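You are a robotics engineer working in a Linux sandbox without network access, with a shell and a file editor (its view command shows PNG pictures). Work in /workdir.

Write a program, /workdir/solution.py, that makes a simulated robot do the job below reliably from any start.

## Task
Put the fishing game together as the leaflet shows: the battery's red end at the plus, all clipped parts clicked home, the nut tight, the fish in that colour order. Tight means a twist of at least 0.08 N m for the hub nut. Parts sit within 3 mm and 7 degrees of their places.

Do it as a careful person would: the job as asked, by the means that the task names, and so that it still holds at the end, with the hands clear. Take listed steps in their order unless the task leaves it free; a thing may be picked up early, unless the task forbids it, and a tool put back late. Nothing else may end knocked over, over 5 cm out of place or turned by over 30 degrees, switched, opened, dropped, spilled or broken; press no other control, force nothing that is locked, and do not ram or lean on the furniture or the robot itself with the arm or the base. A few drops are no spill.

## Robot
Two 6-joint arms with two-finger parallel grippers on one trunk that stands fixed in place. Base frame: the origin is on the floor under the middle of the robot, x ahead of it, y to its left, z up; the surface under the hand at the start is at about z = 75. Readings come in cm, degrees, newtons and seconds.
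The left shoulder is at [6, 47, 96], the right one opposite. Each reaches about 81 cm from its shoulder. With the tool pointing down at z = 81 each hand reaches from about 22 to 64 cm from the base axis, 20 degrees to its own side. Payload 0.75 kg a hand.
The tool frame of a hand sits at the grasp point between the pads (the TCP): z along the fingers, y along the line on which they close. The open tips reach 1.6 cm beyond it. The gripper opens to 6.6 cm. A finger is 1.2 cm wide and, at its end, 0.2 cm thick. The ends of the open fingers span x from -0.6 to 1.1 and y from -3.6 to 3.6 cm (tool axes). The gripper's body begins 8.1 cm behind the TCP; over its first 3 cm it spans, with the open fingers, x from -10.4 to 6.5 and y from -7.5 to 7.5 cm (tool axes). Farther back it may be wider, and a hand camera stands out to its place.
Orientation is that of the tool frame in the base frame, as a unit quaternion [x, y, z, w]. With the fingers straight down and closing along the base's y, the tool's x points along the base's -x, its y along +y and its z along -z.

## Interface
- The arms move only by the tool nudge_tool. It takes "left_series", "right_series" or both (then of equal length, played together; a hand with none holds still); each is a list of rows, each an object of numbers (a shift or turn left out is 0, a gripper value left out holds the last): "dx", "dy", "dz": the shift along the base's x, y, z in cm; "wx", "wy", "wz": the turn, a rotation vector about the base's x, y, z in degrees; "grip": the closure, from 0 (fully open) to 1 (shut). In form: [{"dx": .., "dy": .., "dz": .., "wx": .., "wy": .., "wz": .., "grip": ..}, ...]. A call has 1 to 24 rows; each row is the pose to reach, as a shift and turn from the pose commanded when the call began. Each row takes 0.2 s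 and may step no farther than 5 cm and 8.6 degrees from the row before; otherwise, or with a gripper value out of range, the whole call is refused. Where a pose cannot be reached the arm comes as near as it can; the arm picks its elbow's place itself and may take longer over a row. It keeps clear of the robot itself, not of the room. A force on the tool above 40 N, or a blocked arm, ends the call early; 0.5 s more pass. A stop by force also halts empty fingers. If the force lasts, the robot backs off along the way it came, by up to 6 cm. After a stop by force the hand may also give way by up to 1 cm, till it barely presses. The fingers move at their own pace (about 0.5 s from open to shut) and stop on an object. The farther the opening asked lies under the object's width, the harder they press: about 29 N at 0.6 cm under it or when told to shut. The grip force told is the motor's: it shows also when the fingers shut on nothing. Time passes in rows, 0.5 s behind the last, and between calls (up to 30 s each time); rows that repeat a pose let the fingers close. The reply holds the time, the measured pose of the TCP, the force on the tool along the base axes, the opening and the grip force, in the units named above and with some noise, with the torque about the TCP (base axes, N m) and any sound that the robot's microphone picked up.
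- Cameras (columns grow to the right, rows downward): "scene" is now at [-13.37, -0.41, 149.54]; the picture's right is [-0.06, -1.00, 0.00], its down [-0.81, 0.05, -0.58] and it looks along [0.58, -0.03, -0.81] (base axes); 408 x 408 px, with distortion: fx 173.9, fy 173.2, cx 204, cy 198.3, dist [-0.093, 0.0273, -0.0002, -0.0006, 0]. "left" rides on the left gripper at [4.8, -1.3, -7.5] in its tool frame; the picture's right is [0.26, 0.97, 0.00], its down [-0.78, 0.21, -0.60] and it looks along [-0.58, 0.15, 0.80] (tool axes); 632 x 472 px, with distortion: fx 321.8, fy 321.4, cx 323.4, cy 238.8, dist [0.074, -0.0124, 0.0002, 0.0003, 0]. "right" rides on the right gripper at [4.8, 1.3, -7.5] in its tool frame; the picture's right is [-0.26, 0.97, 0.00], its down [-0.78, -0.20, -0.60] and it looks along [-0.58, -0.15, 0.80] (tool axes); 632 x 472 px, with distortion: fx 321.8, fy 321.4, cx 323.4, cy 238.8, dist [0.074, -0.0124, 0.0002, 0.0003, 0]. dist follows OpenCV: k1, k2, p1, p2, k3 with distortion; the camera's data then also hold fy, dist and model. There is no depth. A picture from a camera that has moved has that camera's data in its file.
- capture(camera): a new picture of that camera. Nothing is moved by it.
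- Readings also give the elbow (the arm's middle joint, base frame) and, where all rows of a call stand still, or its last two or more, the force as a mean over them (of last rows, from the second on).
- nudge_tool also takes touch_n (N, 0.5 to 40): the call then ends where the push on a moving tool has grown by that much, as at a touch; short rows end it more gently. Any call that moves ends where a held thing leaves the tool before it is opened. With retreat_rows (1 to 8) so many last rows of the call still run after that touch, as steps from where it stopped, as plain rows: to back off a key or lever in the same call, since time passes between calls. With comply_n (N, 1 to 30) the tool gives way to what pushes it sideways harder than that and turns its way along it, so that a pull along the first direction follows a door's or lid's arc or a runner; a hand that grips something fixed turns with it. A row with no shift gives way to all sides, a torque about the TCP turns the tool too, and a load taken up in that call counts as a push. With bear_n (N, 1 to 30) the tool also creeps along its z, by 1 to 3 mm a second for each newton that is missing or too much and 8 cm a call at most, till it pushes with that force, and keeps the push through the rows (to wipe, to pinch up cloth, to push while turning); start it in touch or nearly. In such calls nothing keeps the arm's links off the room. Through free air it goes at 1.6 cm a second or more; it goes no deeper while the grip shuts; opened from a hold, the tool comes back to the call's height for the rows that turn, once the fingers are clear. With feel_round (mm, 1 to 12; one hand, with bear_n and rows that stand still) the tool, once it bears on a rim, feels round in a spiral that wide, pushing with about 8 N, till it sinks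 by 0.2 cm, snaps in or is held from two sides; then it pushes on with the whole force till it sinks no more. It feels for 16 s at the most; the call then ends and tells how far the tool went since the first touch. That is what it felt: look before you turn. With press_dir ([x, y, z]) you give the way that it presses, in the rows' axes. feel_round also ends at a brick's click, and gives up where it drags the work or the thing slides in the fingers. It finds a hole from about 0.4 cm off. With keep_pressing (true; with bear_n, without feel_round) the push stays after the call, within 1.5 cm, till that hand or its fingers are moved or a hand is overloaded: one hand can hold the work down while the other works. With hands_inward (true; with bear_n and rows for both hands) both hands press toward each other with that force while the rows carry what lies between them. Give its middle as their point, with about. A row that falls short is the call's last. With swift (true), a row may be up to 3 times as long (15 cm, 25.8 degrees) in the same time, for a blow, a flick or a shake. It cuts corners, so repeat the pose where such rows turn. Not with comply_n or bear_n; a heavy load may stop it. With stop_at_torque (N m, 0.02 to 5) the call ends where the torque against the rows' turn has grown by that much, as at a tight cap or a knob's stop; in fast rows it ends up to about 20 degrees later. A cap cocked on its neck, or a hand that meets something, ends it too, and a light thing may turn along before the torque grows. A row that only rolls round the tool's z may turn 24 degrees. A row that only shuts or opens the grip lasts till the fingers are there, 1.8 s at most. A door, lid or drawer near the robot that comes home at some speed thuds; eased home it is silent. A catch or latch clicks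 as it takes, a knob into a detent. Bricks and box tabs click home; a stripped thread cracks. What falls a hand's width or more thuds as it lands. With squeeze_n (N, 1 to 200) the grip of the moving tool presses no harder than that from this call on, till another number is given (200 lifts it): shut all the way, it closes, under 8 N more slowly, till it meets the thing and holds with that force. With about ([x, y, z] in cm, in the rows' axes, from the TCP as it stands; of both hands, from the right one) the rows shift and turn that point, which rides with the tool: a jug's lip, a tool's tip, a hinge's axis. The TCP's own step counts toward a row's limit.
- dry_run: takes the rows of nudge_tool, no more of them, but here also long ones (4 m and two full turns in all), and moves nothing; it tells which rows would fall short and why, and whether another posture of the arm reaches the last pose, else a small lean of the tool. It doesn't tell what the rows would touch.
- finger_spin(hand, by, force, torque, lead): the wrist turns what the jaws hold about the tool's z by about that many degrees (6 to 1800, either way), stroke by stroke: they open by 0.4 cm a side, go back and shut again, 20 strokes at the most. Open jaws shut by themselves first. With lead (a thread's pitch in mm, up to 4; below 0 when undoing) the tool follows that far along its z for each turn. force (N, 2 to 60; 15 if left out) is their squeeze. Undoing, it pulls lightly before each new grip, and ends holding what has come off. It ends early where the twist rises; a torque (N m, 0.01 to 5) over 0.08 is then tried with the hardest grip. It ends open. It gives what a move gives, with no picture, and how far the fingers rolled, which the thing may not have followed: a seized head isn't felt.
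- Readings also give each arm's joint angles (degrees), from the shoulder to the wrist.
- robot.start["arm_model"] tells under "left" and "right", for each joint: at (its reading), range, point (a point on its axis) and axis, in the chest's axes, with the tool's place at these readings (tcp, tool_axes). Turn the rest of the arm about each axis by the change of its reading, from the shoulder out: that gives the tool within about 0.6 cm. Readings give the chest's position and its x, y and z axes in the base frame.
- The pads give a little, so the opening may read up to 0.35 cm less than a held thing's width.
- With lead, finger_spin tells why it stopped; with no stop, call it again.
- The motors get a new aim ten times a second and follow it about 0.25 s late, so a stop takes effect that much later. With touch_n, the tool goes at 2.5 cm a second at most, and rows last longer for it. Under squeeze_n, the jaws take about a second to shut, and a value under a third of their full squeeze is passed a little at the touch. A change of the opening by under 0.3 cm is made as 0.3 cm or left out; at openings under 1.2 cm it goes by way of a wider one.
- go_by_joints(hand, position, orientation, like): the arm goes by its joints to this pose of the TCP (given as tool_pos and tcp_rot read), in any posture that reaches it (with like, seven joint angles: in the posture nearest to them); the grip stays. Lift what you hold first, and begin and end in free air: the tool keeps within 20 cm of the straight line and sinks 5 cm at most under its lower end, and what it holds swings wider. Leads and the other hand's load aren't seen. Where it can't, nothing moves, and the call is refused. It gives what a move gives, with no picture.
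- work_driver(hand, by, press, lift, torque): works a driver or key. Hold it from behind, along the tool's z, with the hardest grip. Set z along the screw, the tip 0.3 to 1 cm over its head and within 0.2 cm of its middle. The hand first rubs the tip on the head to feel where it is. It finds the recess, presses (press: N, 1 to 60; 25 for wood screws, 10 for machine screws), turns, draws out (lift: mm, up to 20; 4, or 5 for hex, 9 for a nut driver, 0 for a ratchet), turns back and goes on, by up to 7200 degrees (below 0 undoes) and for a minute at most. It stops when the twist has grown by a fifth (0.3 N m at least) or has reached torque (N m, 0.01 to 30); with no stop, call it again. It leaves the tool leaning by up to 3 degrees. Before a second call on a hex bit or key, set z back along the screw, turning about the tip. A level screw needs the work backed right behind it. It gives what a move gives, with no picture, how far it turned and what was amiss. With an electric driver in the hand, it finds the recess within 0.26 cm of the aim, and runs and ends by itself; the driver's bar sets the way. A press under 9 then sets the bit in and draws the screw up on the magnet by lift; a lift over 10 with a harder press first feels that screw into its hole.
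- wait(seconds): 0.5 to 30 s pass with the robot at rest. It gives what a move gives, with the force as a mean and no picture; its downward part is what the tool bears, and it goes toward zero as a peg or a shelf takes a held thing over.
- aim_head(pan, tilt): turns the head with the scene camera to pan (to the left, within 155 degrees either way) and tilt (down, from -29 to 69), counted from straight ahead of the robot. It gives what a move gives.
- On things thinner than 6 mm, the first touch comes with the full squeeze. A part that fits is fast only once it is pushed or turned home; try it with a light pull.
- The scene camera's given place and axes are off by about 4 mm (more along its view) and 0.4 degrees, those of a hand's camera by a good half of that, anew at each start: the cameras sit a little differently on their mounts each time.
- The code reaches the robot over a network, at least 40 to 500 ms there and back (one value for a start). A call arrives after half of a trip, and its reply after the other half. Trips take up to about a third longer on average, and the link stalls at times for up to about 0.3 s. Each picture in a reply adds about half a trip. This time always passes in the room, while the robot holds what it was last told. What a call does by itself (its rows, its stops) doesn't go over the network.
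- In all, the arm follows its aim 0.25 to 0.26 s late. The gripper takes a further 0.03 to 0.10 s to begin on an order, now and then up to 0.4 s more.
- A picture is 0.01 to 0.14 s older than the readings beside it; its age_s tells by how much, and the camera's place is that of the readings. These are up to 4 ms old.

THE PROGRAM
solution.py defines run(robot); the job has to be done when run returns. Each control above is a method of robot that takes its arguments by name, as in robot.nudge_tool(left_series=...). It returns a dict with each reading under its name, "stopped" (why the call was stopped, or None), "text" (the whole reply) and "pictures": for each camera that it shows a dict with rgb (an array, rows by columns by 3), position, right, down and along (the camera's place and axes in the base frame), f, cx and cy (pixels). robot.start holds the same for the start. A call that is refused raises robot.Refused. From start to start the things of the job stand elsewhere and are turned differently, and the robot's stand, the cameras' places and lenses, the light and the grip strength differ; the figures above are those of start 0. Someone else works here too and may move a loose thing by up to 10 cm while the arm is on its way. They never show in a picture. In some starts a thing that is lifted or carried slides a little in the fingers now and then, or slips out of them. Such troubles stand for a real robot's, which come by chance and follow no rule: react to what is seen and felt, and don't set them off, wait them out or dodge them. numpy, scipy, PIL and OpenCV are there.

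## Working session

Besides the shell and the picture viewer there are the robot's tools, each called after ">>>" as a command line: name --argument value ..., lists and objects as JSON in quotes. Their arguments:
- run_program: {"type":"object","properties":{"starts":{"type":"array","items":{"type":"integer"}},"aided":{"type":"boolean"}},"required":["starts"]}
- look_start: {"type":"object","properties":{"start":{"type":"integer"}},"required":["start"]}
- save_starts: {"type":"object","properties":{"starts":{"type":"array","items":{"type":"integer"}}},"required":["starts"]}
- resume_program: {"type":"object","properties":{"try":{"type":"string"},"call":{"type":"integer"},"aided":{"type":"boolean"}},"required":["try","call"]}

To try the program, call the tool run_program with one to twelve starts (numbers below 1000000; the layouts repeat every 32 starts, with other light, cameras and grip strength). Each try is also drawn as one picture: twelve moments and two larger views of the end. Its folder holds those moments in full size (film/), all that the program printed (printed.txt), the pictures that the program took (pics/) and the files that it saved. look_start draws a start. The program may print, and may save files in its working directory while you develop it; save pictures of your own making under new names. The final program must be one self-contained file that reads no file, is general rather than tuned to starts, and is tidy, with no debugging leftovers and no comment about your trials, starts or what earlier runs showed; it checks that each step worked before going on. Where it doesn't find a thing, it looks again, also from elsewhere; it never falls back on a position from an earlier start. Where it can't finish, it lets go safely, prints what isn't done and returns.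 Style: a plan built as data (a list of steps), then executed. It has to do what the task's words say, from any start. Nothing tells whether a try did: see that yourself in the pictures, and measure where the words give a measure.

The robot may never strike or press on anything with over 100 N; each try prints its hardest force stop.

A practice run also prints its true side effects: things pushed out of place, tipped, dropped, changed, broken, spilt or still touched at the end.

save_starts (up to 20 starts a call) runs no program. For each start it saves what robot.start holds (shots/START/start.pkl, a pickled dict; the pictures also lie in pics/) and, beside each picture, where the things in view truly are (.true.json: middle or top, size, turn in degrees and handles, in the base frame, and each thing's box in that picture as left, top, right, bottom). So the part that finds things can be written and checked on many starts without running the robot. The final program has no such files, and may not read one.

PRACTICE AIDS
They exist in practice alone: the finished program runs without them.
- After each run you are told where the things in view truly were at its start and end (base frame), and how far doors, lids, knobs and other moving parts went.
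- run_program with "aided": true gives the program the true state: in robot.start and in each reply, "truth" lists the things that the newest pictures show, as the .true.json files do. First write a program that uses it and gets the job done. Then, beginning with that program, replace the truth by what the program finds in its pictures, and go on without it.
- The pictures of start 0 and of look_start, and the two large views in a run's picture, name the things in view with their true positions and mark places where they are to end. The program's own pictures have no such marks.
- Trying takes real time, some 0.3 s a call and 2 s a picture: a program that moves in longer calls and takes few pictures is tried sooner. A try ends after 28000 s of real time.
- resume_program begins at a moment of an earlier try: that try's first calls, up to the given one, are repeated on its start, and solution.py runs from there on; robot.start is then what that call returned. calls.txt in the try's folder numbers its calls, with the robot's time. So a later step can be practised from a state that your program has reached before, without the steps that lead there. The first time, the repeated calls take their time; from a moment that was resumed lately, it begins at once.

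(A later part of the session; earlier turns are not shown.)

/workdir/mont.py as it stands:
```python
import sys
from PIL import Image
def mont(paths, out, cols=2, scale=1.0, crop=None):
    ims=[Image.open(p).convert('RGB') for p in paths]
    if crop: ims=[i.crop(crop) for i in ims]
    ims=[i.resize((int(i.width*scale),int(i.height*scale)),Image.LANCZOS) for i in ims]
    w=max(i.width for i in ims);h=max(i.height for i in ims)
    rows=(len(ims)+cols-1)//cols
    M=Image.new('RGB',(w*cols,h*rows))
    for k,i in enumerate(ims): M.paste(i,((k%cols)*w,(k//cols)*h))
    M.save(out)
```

View /workdir/v/a.png

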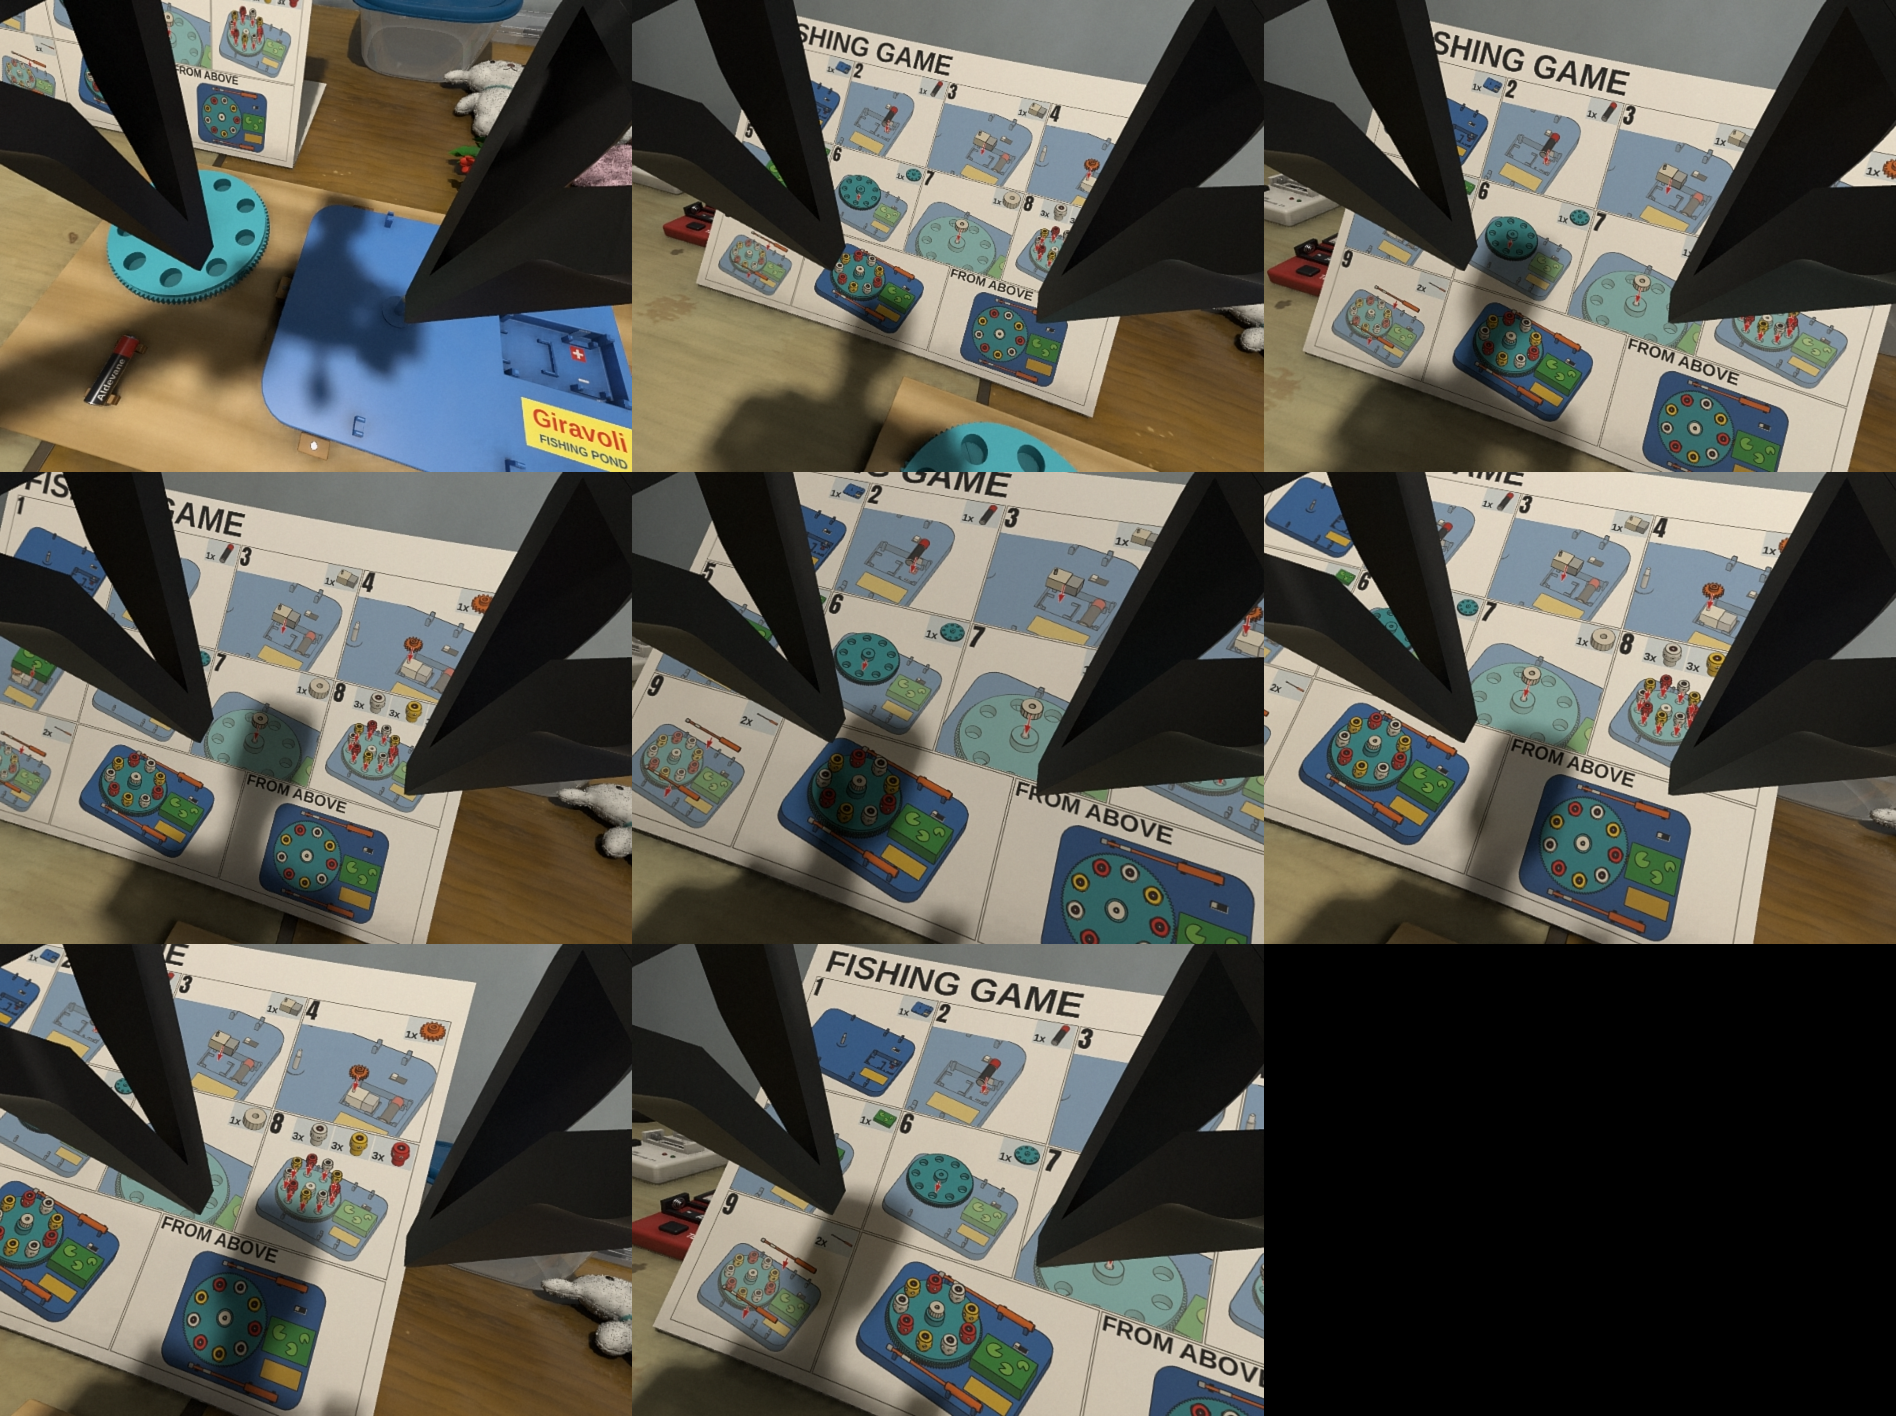

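```bash
cd /workdir; python3 -c "
from PIL import Image
def c(n,box,s):
    i=Image.open(f'runs/003_start0/pics/{n}_left.png').rotate(180).crop(box); return i.resize((int(i.width*s),int(i.height*s)),Image.LANCZOS)
M=Image.new('RGB',(1600,1000))
M.paste(c('011',(230,260,450,472),3),(0,0))
M.paste(c('013',(150,30,470,180),3),(660,0))
M.paste(c('016',(200,300,440,472),3),(660,460))
M.paste(c('009',(190,20,480,160),2.3),(0,650))
M.save('v/a.png')
"
```

```text
(no output)
```

View /workdir/v/a.png

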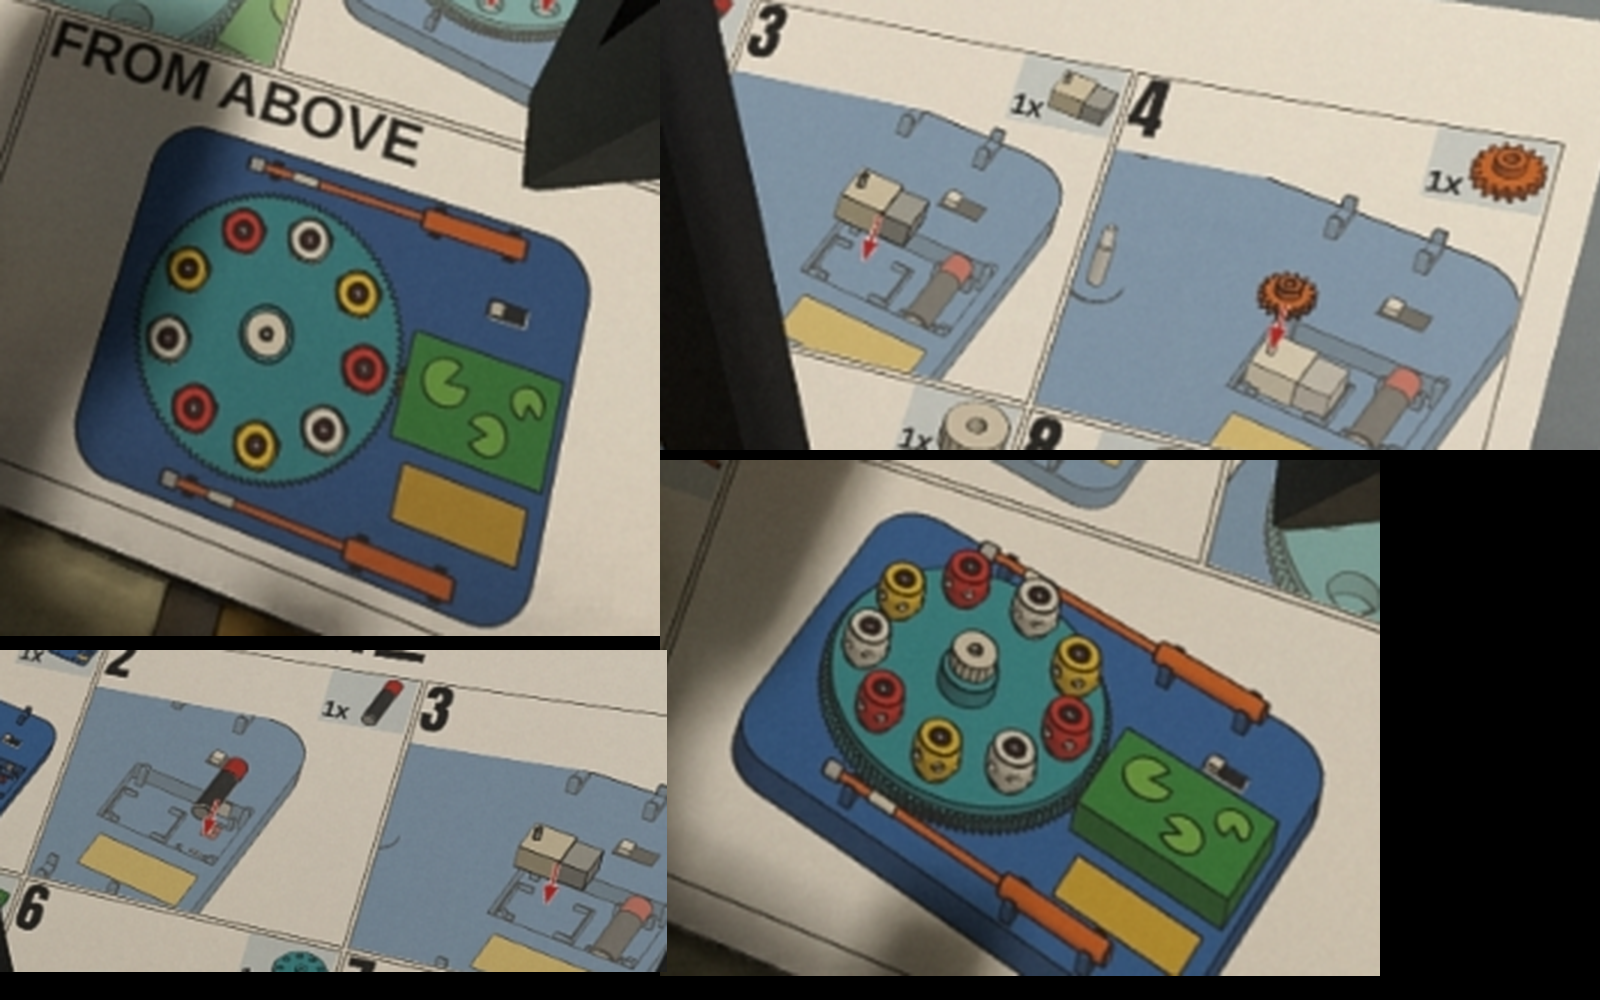

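>>> save_starts --starts '[8,9,10,11,12,13,14,15,16,17,18,19,20,21]'

```text
shots/8: start.pkl, pics/000_scene.true.json, pics/000_right.true.json, pics/000_left.true.json
shots/9: start.pkl, pics/000_scene.true.json, pics/000_right.true.json, pics/000_left.true.json
shots/10: start.pkl, pics/000_scene.true.json, pics/000_right.true.json, pics/000_left.true.json
shots/11: start.pkl, pics/000_scene.true.json, pics/000_right.true.json, pics/000_left.true.json
shots/12: start.pkl, pics/000_scene.true.json, pics/000_right.true.json, pics/000_left.true.json
shots/13: start.pkl, pics/000_scene.true.json, pics/000_right.true.json, pics/000_left.true.json
shots/14: start.pkl, pics/000_scene.true.json, pics/000_right.true.json, pics/000_left.true.json
shots/15: start.pkl, pics/000_scene.true.json, pics/000_right.true.json, pics/000_left.true.json
shots/16: start.pkl, pics/000_scene.true.json, pics/000_right.true.json, pics/000_left.true.json
shots/17: start.pkl, pics/000_scene.true.json, pics/000_right.true.json, pics/000_left.true.json
shots/18: start.pkl, pics/000_scene.true.json, pics/000_right.true.json, pics/000_left.true.json
shots/19: start.pkl, pics/000_scene.true.json, pics/000_right.true.json, pics/000_left.true.json
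shots/20: start.pkl, pics/000_scene.true.json, pics/000_right.true.json, pics/000_left.true.json
shots/21: start.pkl, pics/000_scene.true.json, pics/000_right.true.json, pics/000_left.true.json
```

```bash
cd /workdir; cat > lay.py <<'E'
import json,pickle,sys,numpy as np
for s in map(int,sys.argv[1:]):
    T=json.load(open(f'shots/{s}/pics/000_scene.true.json'))['things']
    tt=[t for t in T if t['name']=='pond turntable']
    ho=[t for t in T if t['name']=='motor housing']
    o=np.array(tt[0]['centre'])-[45.3,20.5,77.8] if tt else np.array(ho[0]['centre'])-[37.5,-34,77.4]
    out=[]
    for t in T:
        c=np.array(t['centre'])-o
        if t['yaw']==-90 and t['tilt']==0 and 'motor' not in t['name'][-5:] and t['name'] not in('hub nut','drive cog'): continue
        out.append(f"{t['name'].split()[0][0]+t['name'].split()[1][:3]}({c[0]:.0f},{c[1]:.0f},{c[2]:.1f} y{t['yaw']:.0f} t{t['tilt']})")
    print(s,o.round(1),len(T),' '.join(out))
E
python3 lay.py $(seq 0 21); pip list 2>/dev/null | head -40; which gcc g++ cc clang
```

```text
0 [0. 0. 0.] 16 yfis(35,-23,78.1 y-68 t0) wfis(61,-31,76.7 y-10 t180) yfis(56,-38,76.7 y159 t0) gmot(49,-42,76.7 y105 t140) dcog(30,33,75.6 y120 t0)
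1 [ 0. 15.  0.] 16 rfis(43,-38,78.1 y-83 t0) yfis(52,-38,78.1 y-172 t0) gmot(38,-24,77.7 y-90 t0) dcog(30,24,77.0 y46 t0) hnut(25,9,76.1 y73 t36)
2 [10.  0.  0.] 16 rfis(58,-24,76.2 y-98 t88) yfis(58,-39,76.7 y-179 t0) gmot(28,-16,77.5 y65 t90) dcog(30,36,75.6 y23 t0) hnut(33,13,77.1 y-150 t0)
3 [15. -5.  0.] 16 yfis(38,-22,78.1 y-23 t0) yfis(54,-38,78.1 y29 t0) gmot(27,-18,77.5 y-155 t90) hnut(28,11,77.1 y-139 t0)
4 [10.  5.  0.] 16 yfis(48,-39,78.1 y-121 t0) yfis(58,-39,76.7 y110 t0) gmot(37,-25,77.5 y6 t90) hnut(25,11,76.1 y-150 t38)
5 [ 5. 10.  0.] 16 yfis(42,-22,78.1 y-153 t0) rfis(58,-23,76.2 y27 t88) yfis(57,-38,76.7 y-104 t0) gmot(38,-24,77.7 y-90 t0) hnut(25,6,76.3 y156 t56)
6 [0. 5. 0.] 16 yfis(50,-39,78.1 y-89 t0) gmot(38,-26,77.5 y54 t90) dcog(28,28,77.0 y-172 t0) hnut(30,12,77.1 y11 t0)
7 [10.  5.  0.] 16 yfis(43,-22,78.1 y70 t0) wfis(36,-26,78.1 y-170 t0) yfis(58,-36,76.2 y-83 t88) wfis(48,-21,78.1 y-5 t0) gmot(40,-43,77.0 y104 t22) dcog(30,34,75.6 y-153 t0) hnut(29,16,77.1 y-179 t0)
8 [10. 10.  0.] 16 rfis(39,-34,78.1 y156 t0) yfis(56,-38,76.7 y0 t0) gmot(28,-13,77.5 y-98 t90) dcog(36,32,75.6 y172 t0) mhou(43,-42,76.7 y-165 t14) hnut(27,11,77.1 y27 t0)
9 [5. 5. 0.] 16 gmot(37,-42,76.6 y-42 t109) dcog(30,24,77.0 y21 t0) hnut(33,16,77.1 y-53 t0)
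10 [-5.  0.  0.] 16 yfis(61,-37,76.7 y167 t180) gmot(48,-44,76.3 y178 t0) dcog(28,28,77.0 y-131 t0) hnut(34,13,77.1 y-124 t0)
11 [0. 0. 0.] 16 yfis(43,-21,78.1 y-26 t0) wfis(35,-27,78.1 y-4 t0) gmot(27,-3,77.5 y-132 t90) dcog(44,32,75.6 y-119 t0) hnut(26,6,77.1 y-152 t0)
12 [0. 0. 0.] 16 yfis(57,-38,76.7 y-134 t0) gmot(38,-24,77.7 y-90 t0) dcog(39,32,75.6 y168 t0) hnut(25,18,76.2 y-24 t54)
13 [ 2.  24.1  0. ] 16 ptur(45,20,77.8 y-1 t0) wfis(53,-38,78.1 y-130 t0) yfis(56,-48,76.7 y-80 t0) gmot(32,-52,76.1 y-17 t90) dcog(35,26,75.6 y-74 t0) hnut(30,3,77.1 y60 t0)
14 [5. 5. 0.] 16 yfis(57,-36,76.7 y177 t0) gmot(35,-24,77.5 y-86 t90) dcog(31,29,77.0 y82 t0) hnut(32,16,77.1 y-21 t0)
15 [ 0. -5.  0.] 16 yfis(64,-36,76.2 y-61 t78) gmot(47,-44,76.3 y172 t0) dcog(34,30,77.0 y112 t0) hnut(32,17,77.1 y86 t0)
16 [5. 5. 0.] 16 yfis(48,-38,78.1 y-98 t0) yfis(55,-38,78.1 y136 t0) gmot(28,1,77.5 y88 t90) dcog(29,24,77.0 y162 t0) mhou(39,-42,76.9 y-6 t17) hnut(25,16,76.3 y87 t61)
17 [10. 10.  0.] 16 yfis(42,-21,78.1 y-34 t0) yfis(48,-38,78.1 y95 t0) yfis(64,-36,76.2 y100 t78) gmot(38,-24,77.7 y-90 t0) dcog(28,26,77.0 y-100 t0) hnut(30,12,77.1 y-7 t0)
18 [-5. 10.  0.] 16 yfis(65,-35,76.2 y-85 t78) gmot(36,-25,77.5 y-106 t90) dcog(34,25,77.0 y-11 t0) hnut(27,6,77.1 y105 t0)
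19 [5. 5. 0.] 16 yfis(56,-37,76.7 y109 t0) gmot(26,-7,77.5 y138 t90) dcog(33,23,77.0 y-12 t0) hnut(27,11,77.1 y127 t0)
20 [ 0. 10.  0.] 16 gmot(38,-24,77.7 y-90 t0) dcog(46,34,75.8 y-173 t131) hnut(26,10,77.1 y-105 t0)
21 [5. 5. 0.] 16 yfis(41,-22,78.1 y152 t0) yfis(59,-38,76.7 y60 t0) gmot(28,-17,77.5 y79 t90) dcog(27,27,77.0 y-142 t0) hnut(27,12,77.1 y123 t0)which: no gcc in (/usr/local/sbin:/usr/local/bin:/usr/sbin:/usr/bin:/sbin:/bin)
which: no g++ in (/usr/local/sbin:/usr/local/bin:/usr/sbin:/usr/bin:/sbin:/bin)
which: no cc in (/usr/local/sbin:/usr/local/bin:/usr/sbin:/usr/bin:/sbin:/bin)
which: no clang in (/usr/local/sbin:/usr/local/bin:/usr/sbin:/usr/bin:/sbin:/bin)
```

```bash
cd /workdir
cat > dev.py <<'E'
import numpy as np, pickle, time
from scipy.spatial.transform import Rotation as R
DOWN=R.from_quat([0,1,0,0])
def ori(yaw=0,pitch=0,roll=0):
    # pitch>0: fingers lean forward (away from camera side)
    return R.from_euler('z',yaw,degrees=True)*R.from_euler('y',-pitch,degrees=True)*R.from_euler('x',roll,degrees=True)*DOWN
class Dev:
    def __init__(s,robot):
        s.robot=robot; s.r=robot.start; s.log=[('start',{},robot.start)]
    def call(s,name,**k):
        r=getattr(s.robot,name)(**k); s.log.append((name,k,r))
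        if 'left_tool_pos' in r: s.r=r
        return r
    def pose(s,h): return np.array(s.r[h+'_tool_pos']), R.from_quat(s.r[h+'_tcp_rot'])
    def go(s,h,p,rot,grip=None,step=3,**k):
        p0,r0=s.pose(h)
        d=np.array(p)-p0; w=(rot*r0.inv()).as_rotvec(degrees=True)
        n=int(max(np.linalg.norm(d)/step,np.linalg.norm(w)/7,1))+1
        if n>24:
            s.go(h,p0+d/2,R.from_rotvec(w/2,degrees=True)*r0,grip,step,**k); return s.go(h,p,rot,grip,step,**k)
        rows=[dict(dx=d[0]*i/n,dy=d[1]*i/n,dz=d[2]*i/n,wx=w[0]*i/n,wy=w[1]*i/n,wz=w[2]*i/n) for i in range(1,n+1)]
        if grip is not None:
            for q in rows: q['grip']=grip
        return s.call('nudge_tool',**{h+'_series':rows},**k)
    def shot(s,c): return s.call('capture',camera=c)
    def save(s,n='log.pkl'): pickle.dump(s.log,open(n,'wb'))
E
cat > solution.py <<'E'
import sys,os,time
sys.path.insert(0,'/workdir')
def run(robot):
    print(os.getcwd(), os.listdir('.'), os.cpu_count())
    from dev import Dev,ori
    D=Dev(robot); t=time.time()
    D.go('right',(35,-40,100),ori(0))
    for p,o in [((42,0,100),ori(0,-20)),((40,2,92),ori(0,-15)),((38,8,90),ori(-30,-10)),((42,-8,86),ori(-45,0)),((44,4,86),ori(-90,0)),((36,-2,86),ori(0,-10)),((46,18,88),ori(0,-20)),((45,20,85),ori(-60,0)),((32,20,84),ori(0,-10)),((32,20,82),ori(-80,0)),((30,32,82),ori(0,0)),((30,32,80),ori(-70,20)),((26,6,82),ori(-20,-10)),((26,6,80),ori(-70,20)),((30,30,100),ori(0,0))]:
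        D.go('left',p,o); r=D.shot('left')
    print(r.keys())
    for p,o in [((42,-12,100),ori(0,-20)),((42,-10,88),ori(0,-20)),((42,-10,83),ori(0,-15)),((42,-10,83),ori(45,0)),((42,-10,83),ori(90,0)),((42,-10,83),ori(135,-10)),((36,-8,83),ori(20,0)),((46,-28,88),ori(0,-20)),((46,-28,84),ori(40,10)),((37,-33,84),ori(0,0)),((37,-33,82),ori(90,10)),((29,-30,86),ori(0,-20)),((29,-30,82),ori(70,0)),((49,-42,82),ori(0,0)),((49,-42,82),ori(90,0)),((49,-42,82),ori(-70,0)),((58,-35,83),ori(0,10)),((35,-40,100),ori(0))]:
        D.go('right',p,o); D.shot('right')
    D.save(); print(time.time()-t)
E
```

```text
(no output)
```

>>> run_program --starts '[0]' --aided true

```text
start 0: the program ran to its end; ended at 87 s after 67 calls; force stops 0; side effects: none; picture: runs/005_start0/film.png
truly, at the start (base frame, cm): pond turntable middle [45.3, 20.5, 77.8], turned -90.0 degrees; red fish middle [47.9, -29.6, 78.1], turned -90.0 degrees; yellow fish middle [35.1, -23.4, 78.1], turned -68.0 degrees; white fish middle [61.1, -31.3, 76.7], turned -10.0 degrees; red fish middle [43.5, -35.2, 78.1], turned -90.0 degrees; yellow fish middle [47.9, -35.2, 78.1], turned -90.0 degrees; white fish middle [43.5, -29.6, 78.1], turned -90.0 degrees; red fish middle [52.3, -24.0, 78.1], turned -90.0 degrees; yellow fish middle [56.2, -38.1, 76.7], turned 159.0 degrees; white fish middle [47.9, -24.0, 78.1], turned -90.0 degrees; game battery middle [31.3, 20.0, 77.6], turned -90.0 degrees; geared motor middle [49.4, -41.7, 76.7], turned 105.0 degrees; drive cog middle [29.7, 33.1, 75.6], turned 120.0 degrees; motor housing middle [37.5, -34.0, 77.4], turned -90.0 degrees; fishing rod middle [31.3, -30.0, 77.5], turned -90.0 degrees; fishing rod middle [27.7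, -30.0, 77.5], turned -90.0 degrees
truly, at the end (base frame, cm): pond turntable middle [45.3, 20.5, 77.8], turned -90.0 degrees; red fish middle [47.9, -29.6, 78.1], turned -90.0 degrees; yellow fish middle [35.1, -23.4, 78.1], turned -68.0 degrees; white fish middle [61.1, -31.3, 76.7], turned -10.0 degrees; red fish middle [43.5, -35.2, 78.1], turned -90.0 degrees; yellow fish middle [47.9, -35.2, 78.1], turned -90.0 degrees; white fish middle [43.5, -29.6, 78.1], turned -90.0 degrees; yellow fish middle [56.2, -38.1, 76.7], turned 159.0 degrees; white fish middle [47.9, -24.0, 78.1], turned -90.0 degrees; game battery middle [31.3, 20.0, 77.6], turned -90.0 degrees; geared motor middle [49.4, -41.7, 76.7], turned 105.0 degrees; drive cog middle [29.7, 33.1, 75.6], turned 120.0 degrees; motor housing middle [37.5, -34.0, 77.4], turned -90.0 degrees; fishing rod middle [31.3, -30.0, 77.5], turned -90.0 degrees; fishing rod middle [27.7, -30.0, 77.5], turned -90.0 degrees; plush flower middle [64.2, -24.9, 76.8]
/workdir/runs/005_start0 ['.link', 'solution.py', 'printed.txt', 'pics'] 2
dict_keys(['stopped', 'text', 'taken', 'truth', 'pictures'])
79.20614123344421
```

```bash
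cd /workdir; ls runs runs/004*
```

```text
runs:
002_start1
003_start0
005_start0ls: cannot access 'runs/004*': No such file or directory
```

```bash
cd /workdir; cat >> mont.py <<'E'
import pickle, numpy as np
from PIL import ImageDraw
def loadpics(run):
    L=pickle.load(open(f'runs/{run}/log.pkl','rb')); out=[]; last=L[0][2]
    for n,k,r in L:
        if 'left_tool_pos' in r: last=r
        if n=='capture': out.append((k['camera'],r['pictures'][k['camera']],last,r))
    return out
def grid(arrs,out='v/a.png',cols=3,scale=1.0,labels=None,rot=True):
    ims=[Image.fromarray(np.ascontiguousarray(a[::-1,::-1] if rot else a)) for a in arrs]
    ims=[i.resize((int(i.width*scale),int(i.height*scale)),Image.LANCZOS) for i in ims]
    w=max(i.width for i in ims);h=max(i.height for i in ims)
    M=Image.new('RGB',(w*cols,h*((len(ims)+cols-1)//cols)))
    for k,i in enumerate(ims):
        if labels is not None: ImageDraw.Draw(i).text((3,3),str(labels[k]),fill=(255,255,0))
        M.paste(i,((k%cols)*w,(k//cols)*h))
    M.save(out)
E
python3 -c "
from mont import *
P=loadpics('005_start0')
ids=[0,1,3,4,6,9,11,12,13]
grid([P[i][1]['rgb'] for i in ids],'v/a.png',3,1,ids)
ids=[16,17,18,19,20,23,25,27,29]
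grid([P[i][1]['rgb'] for i in ids],'v/b.png',3,1,ids)
"
```

```text
(no output)
```

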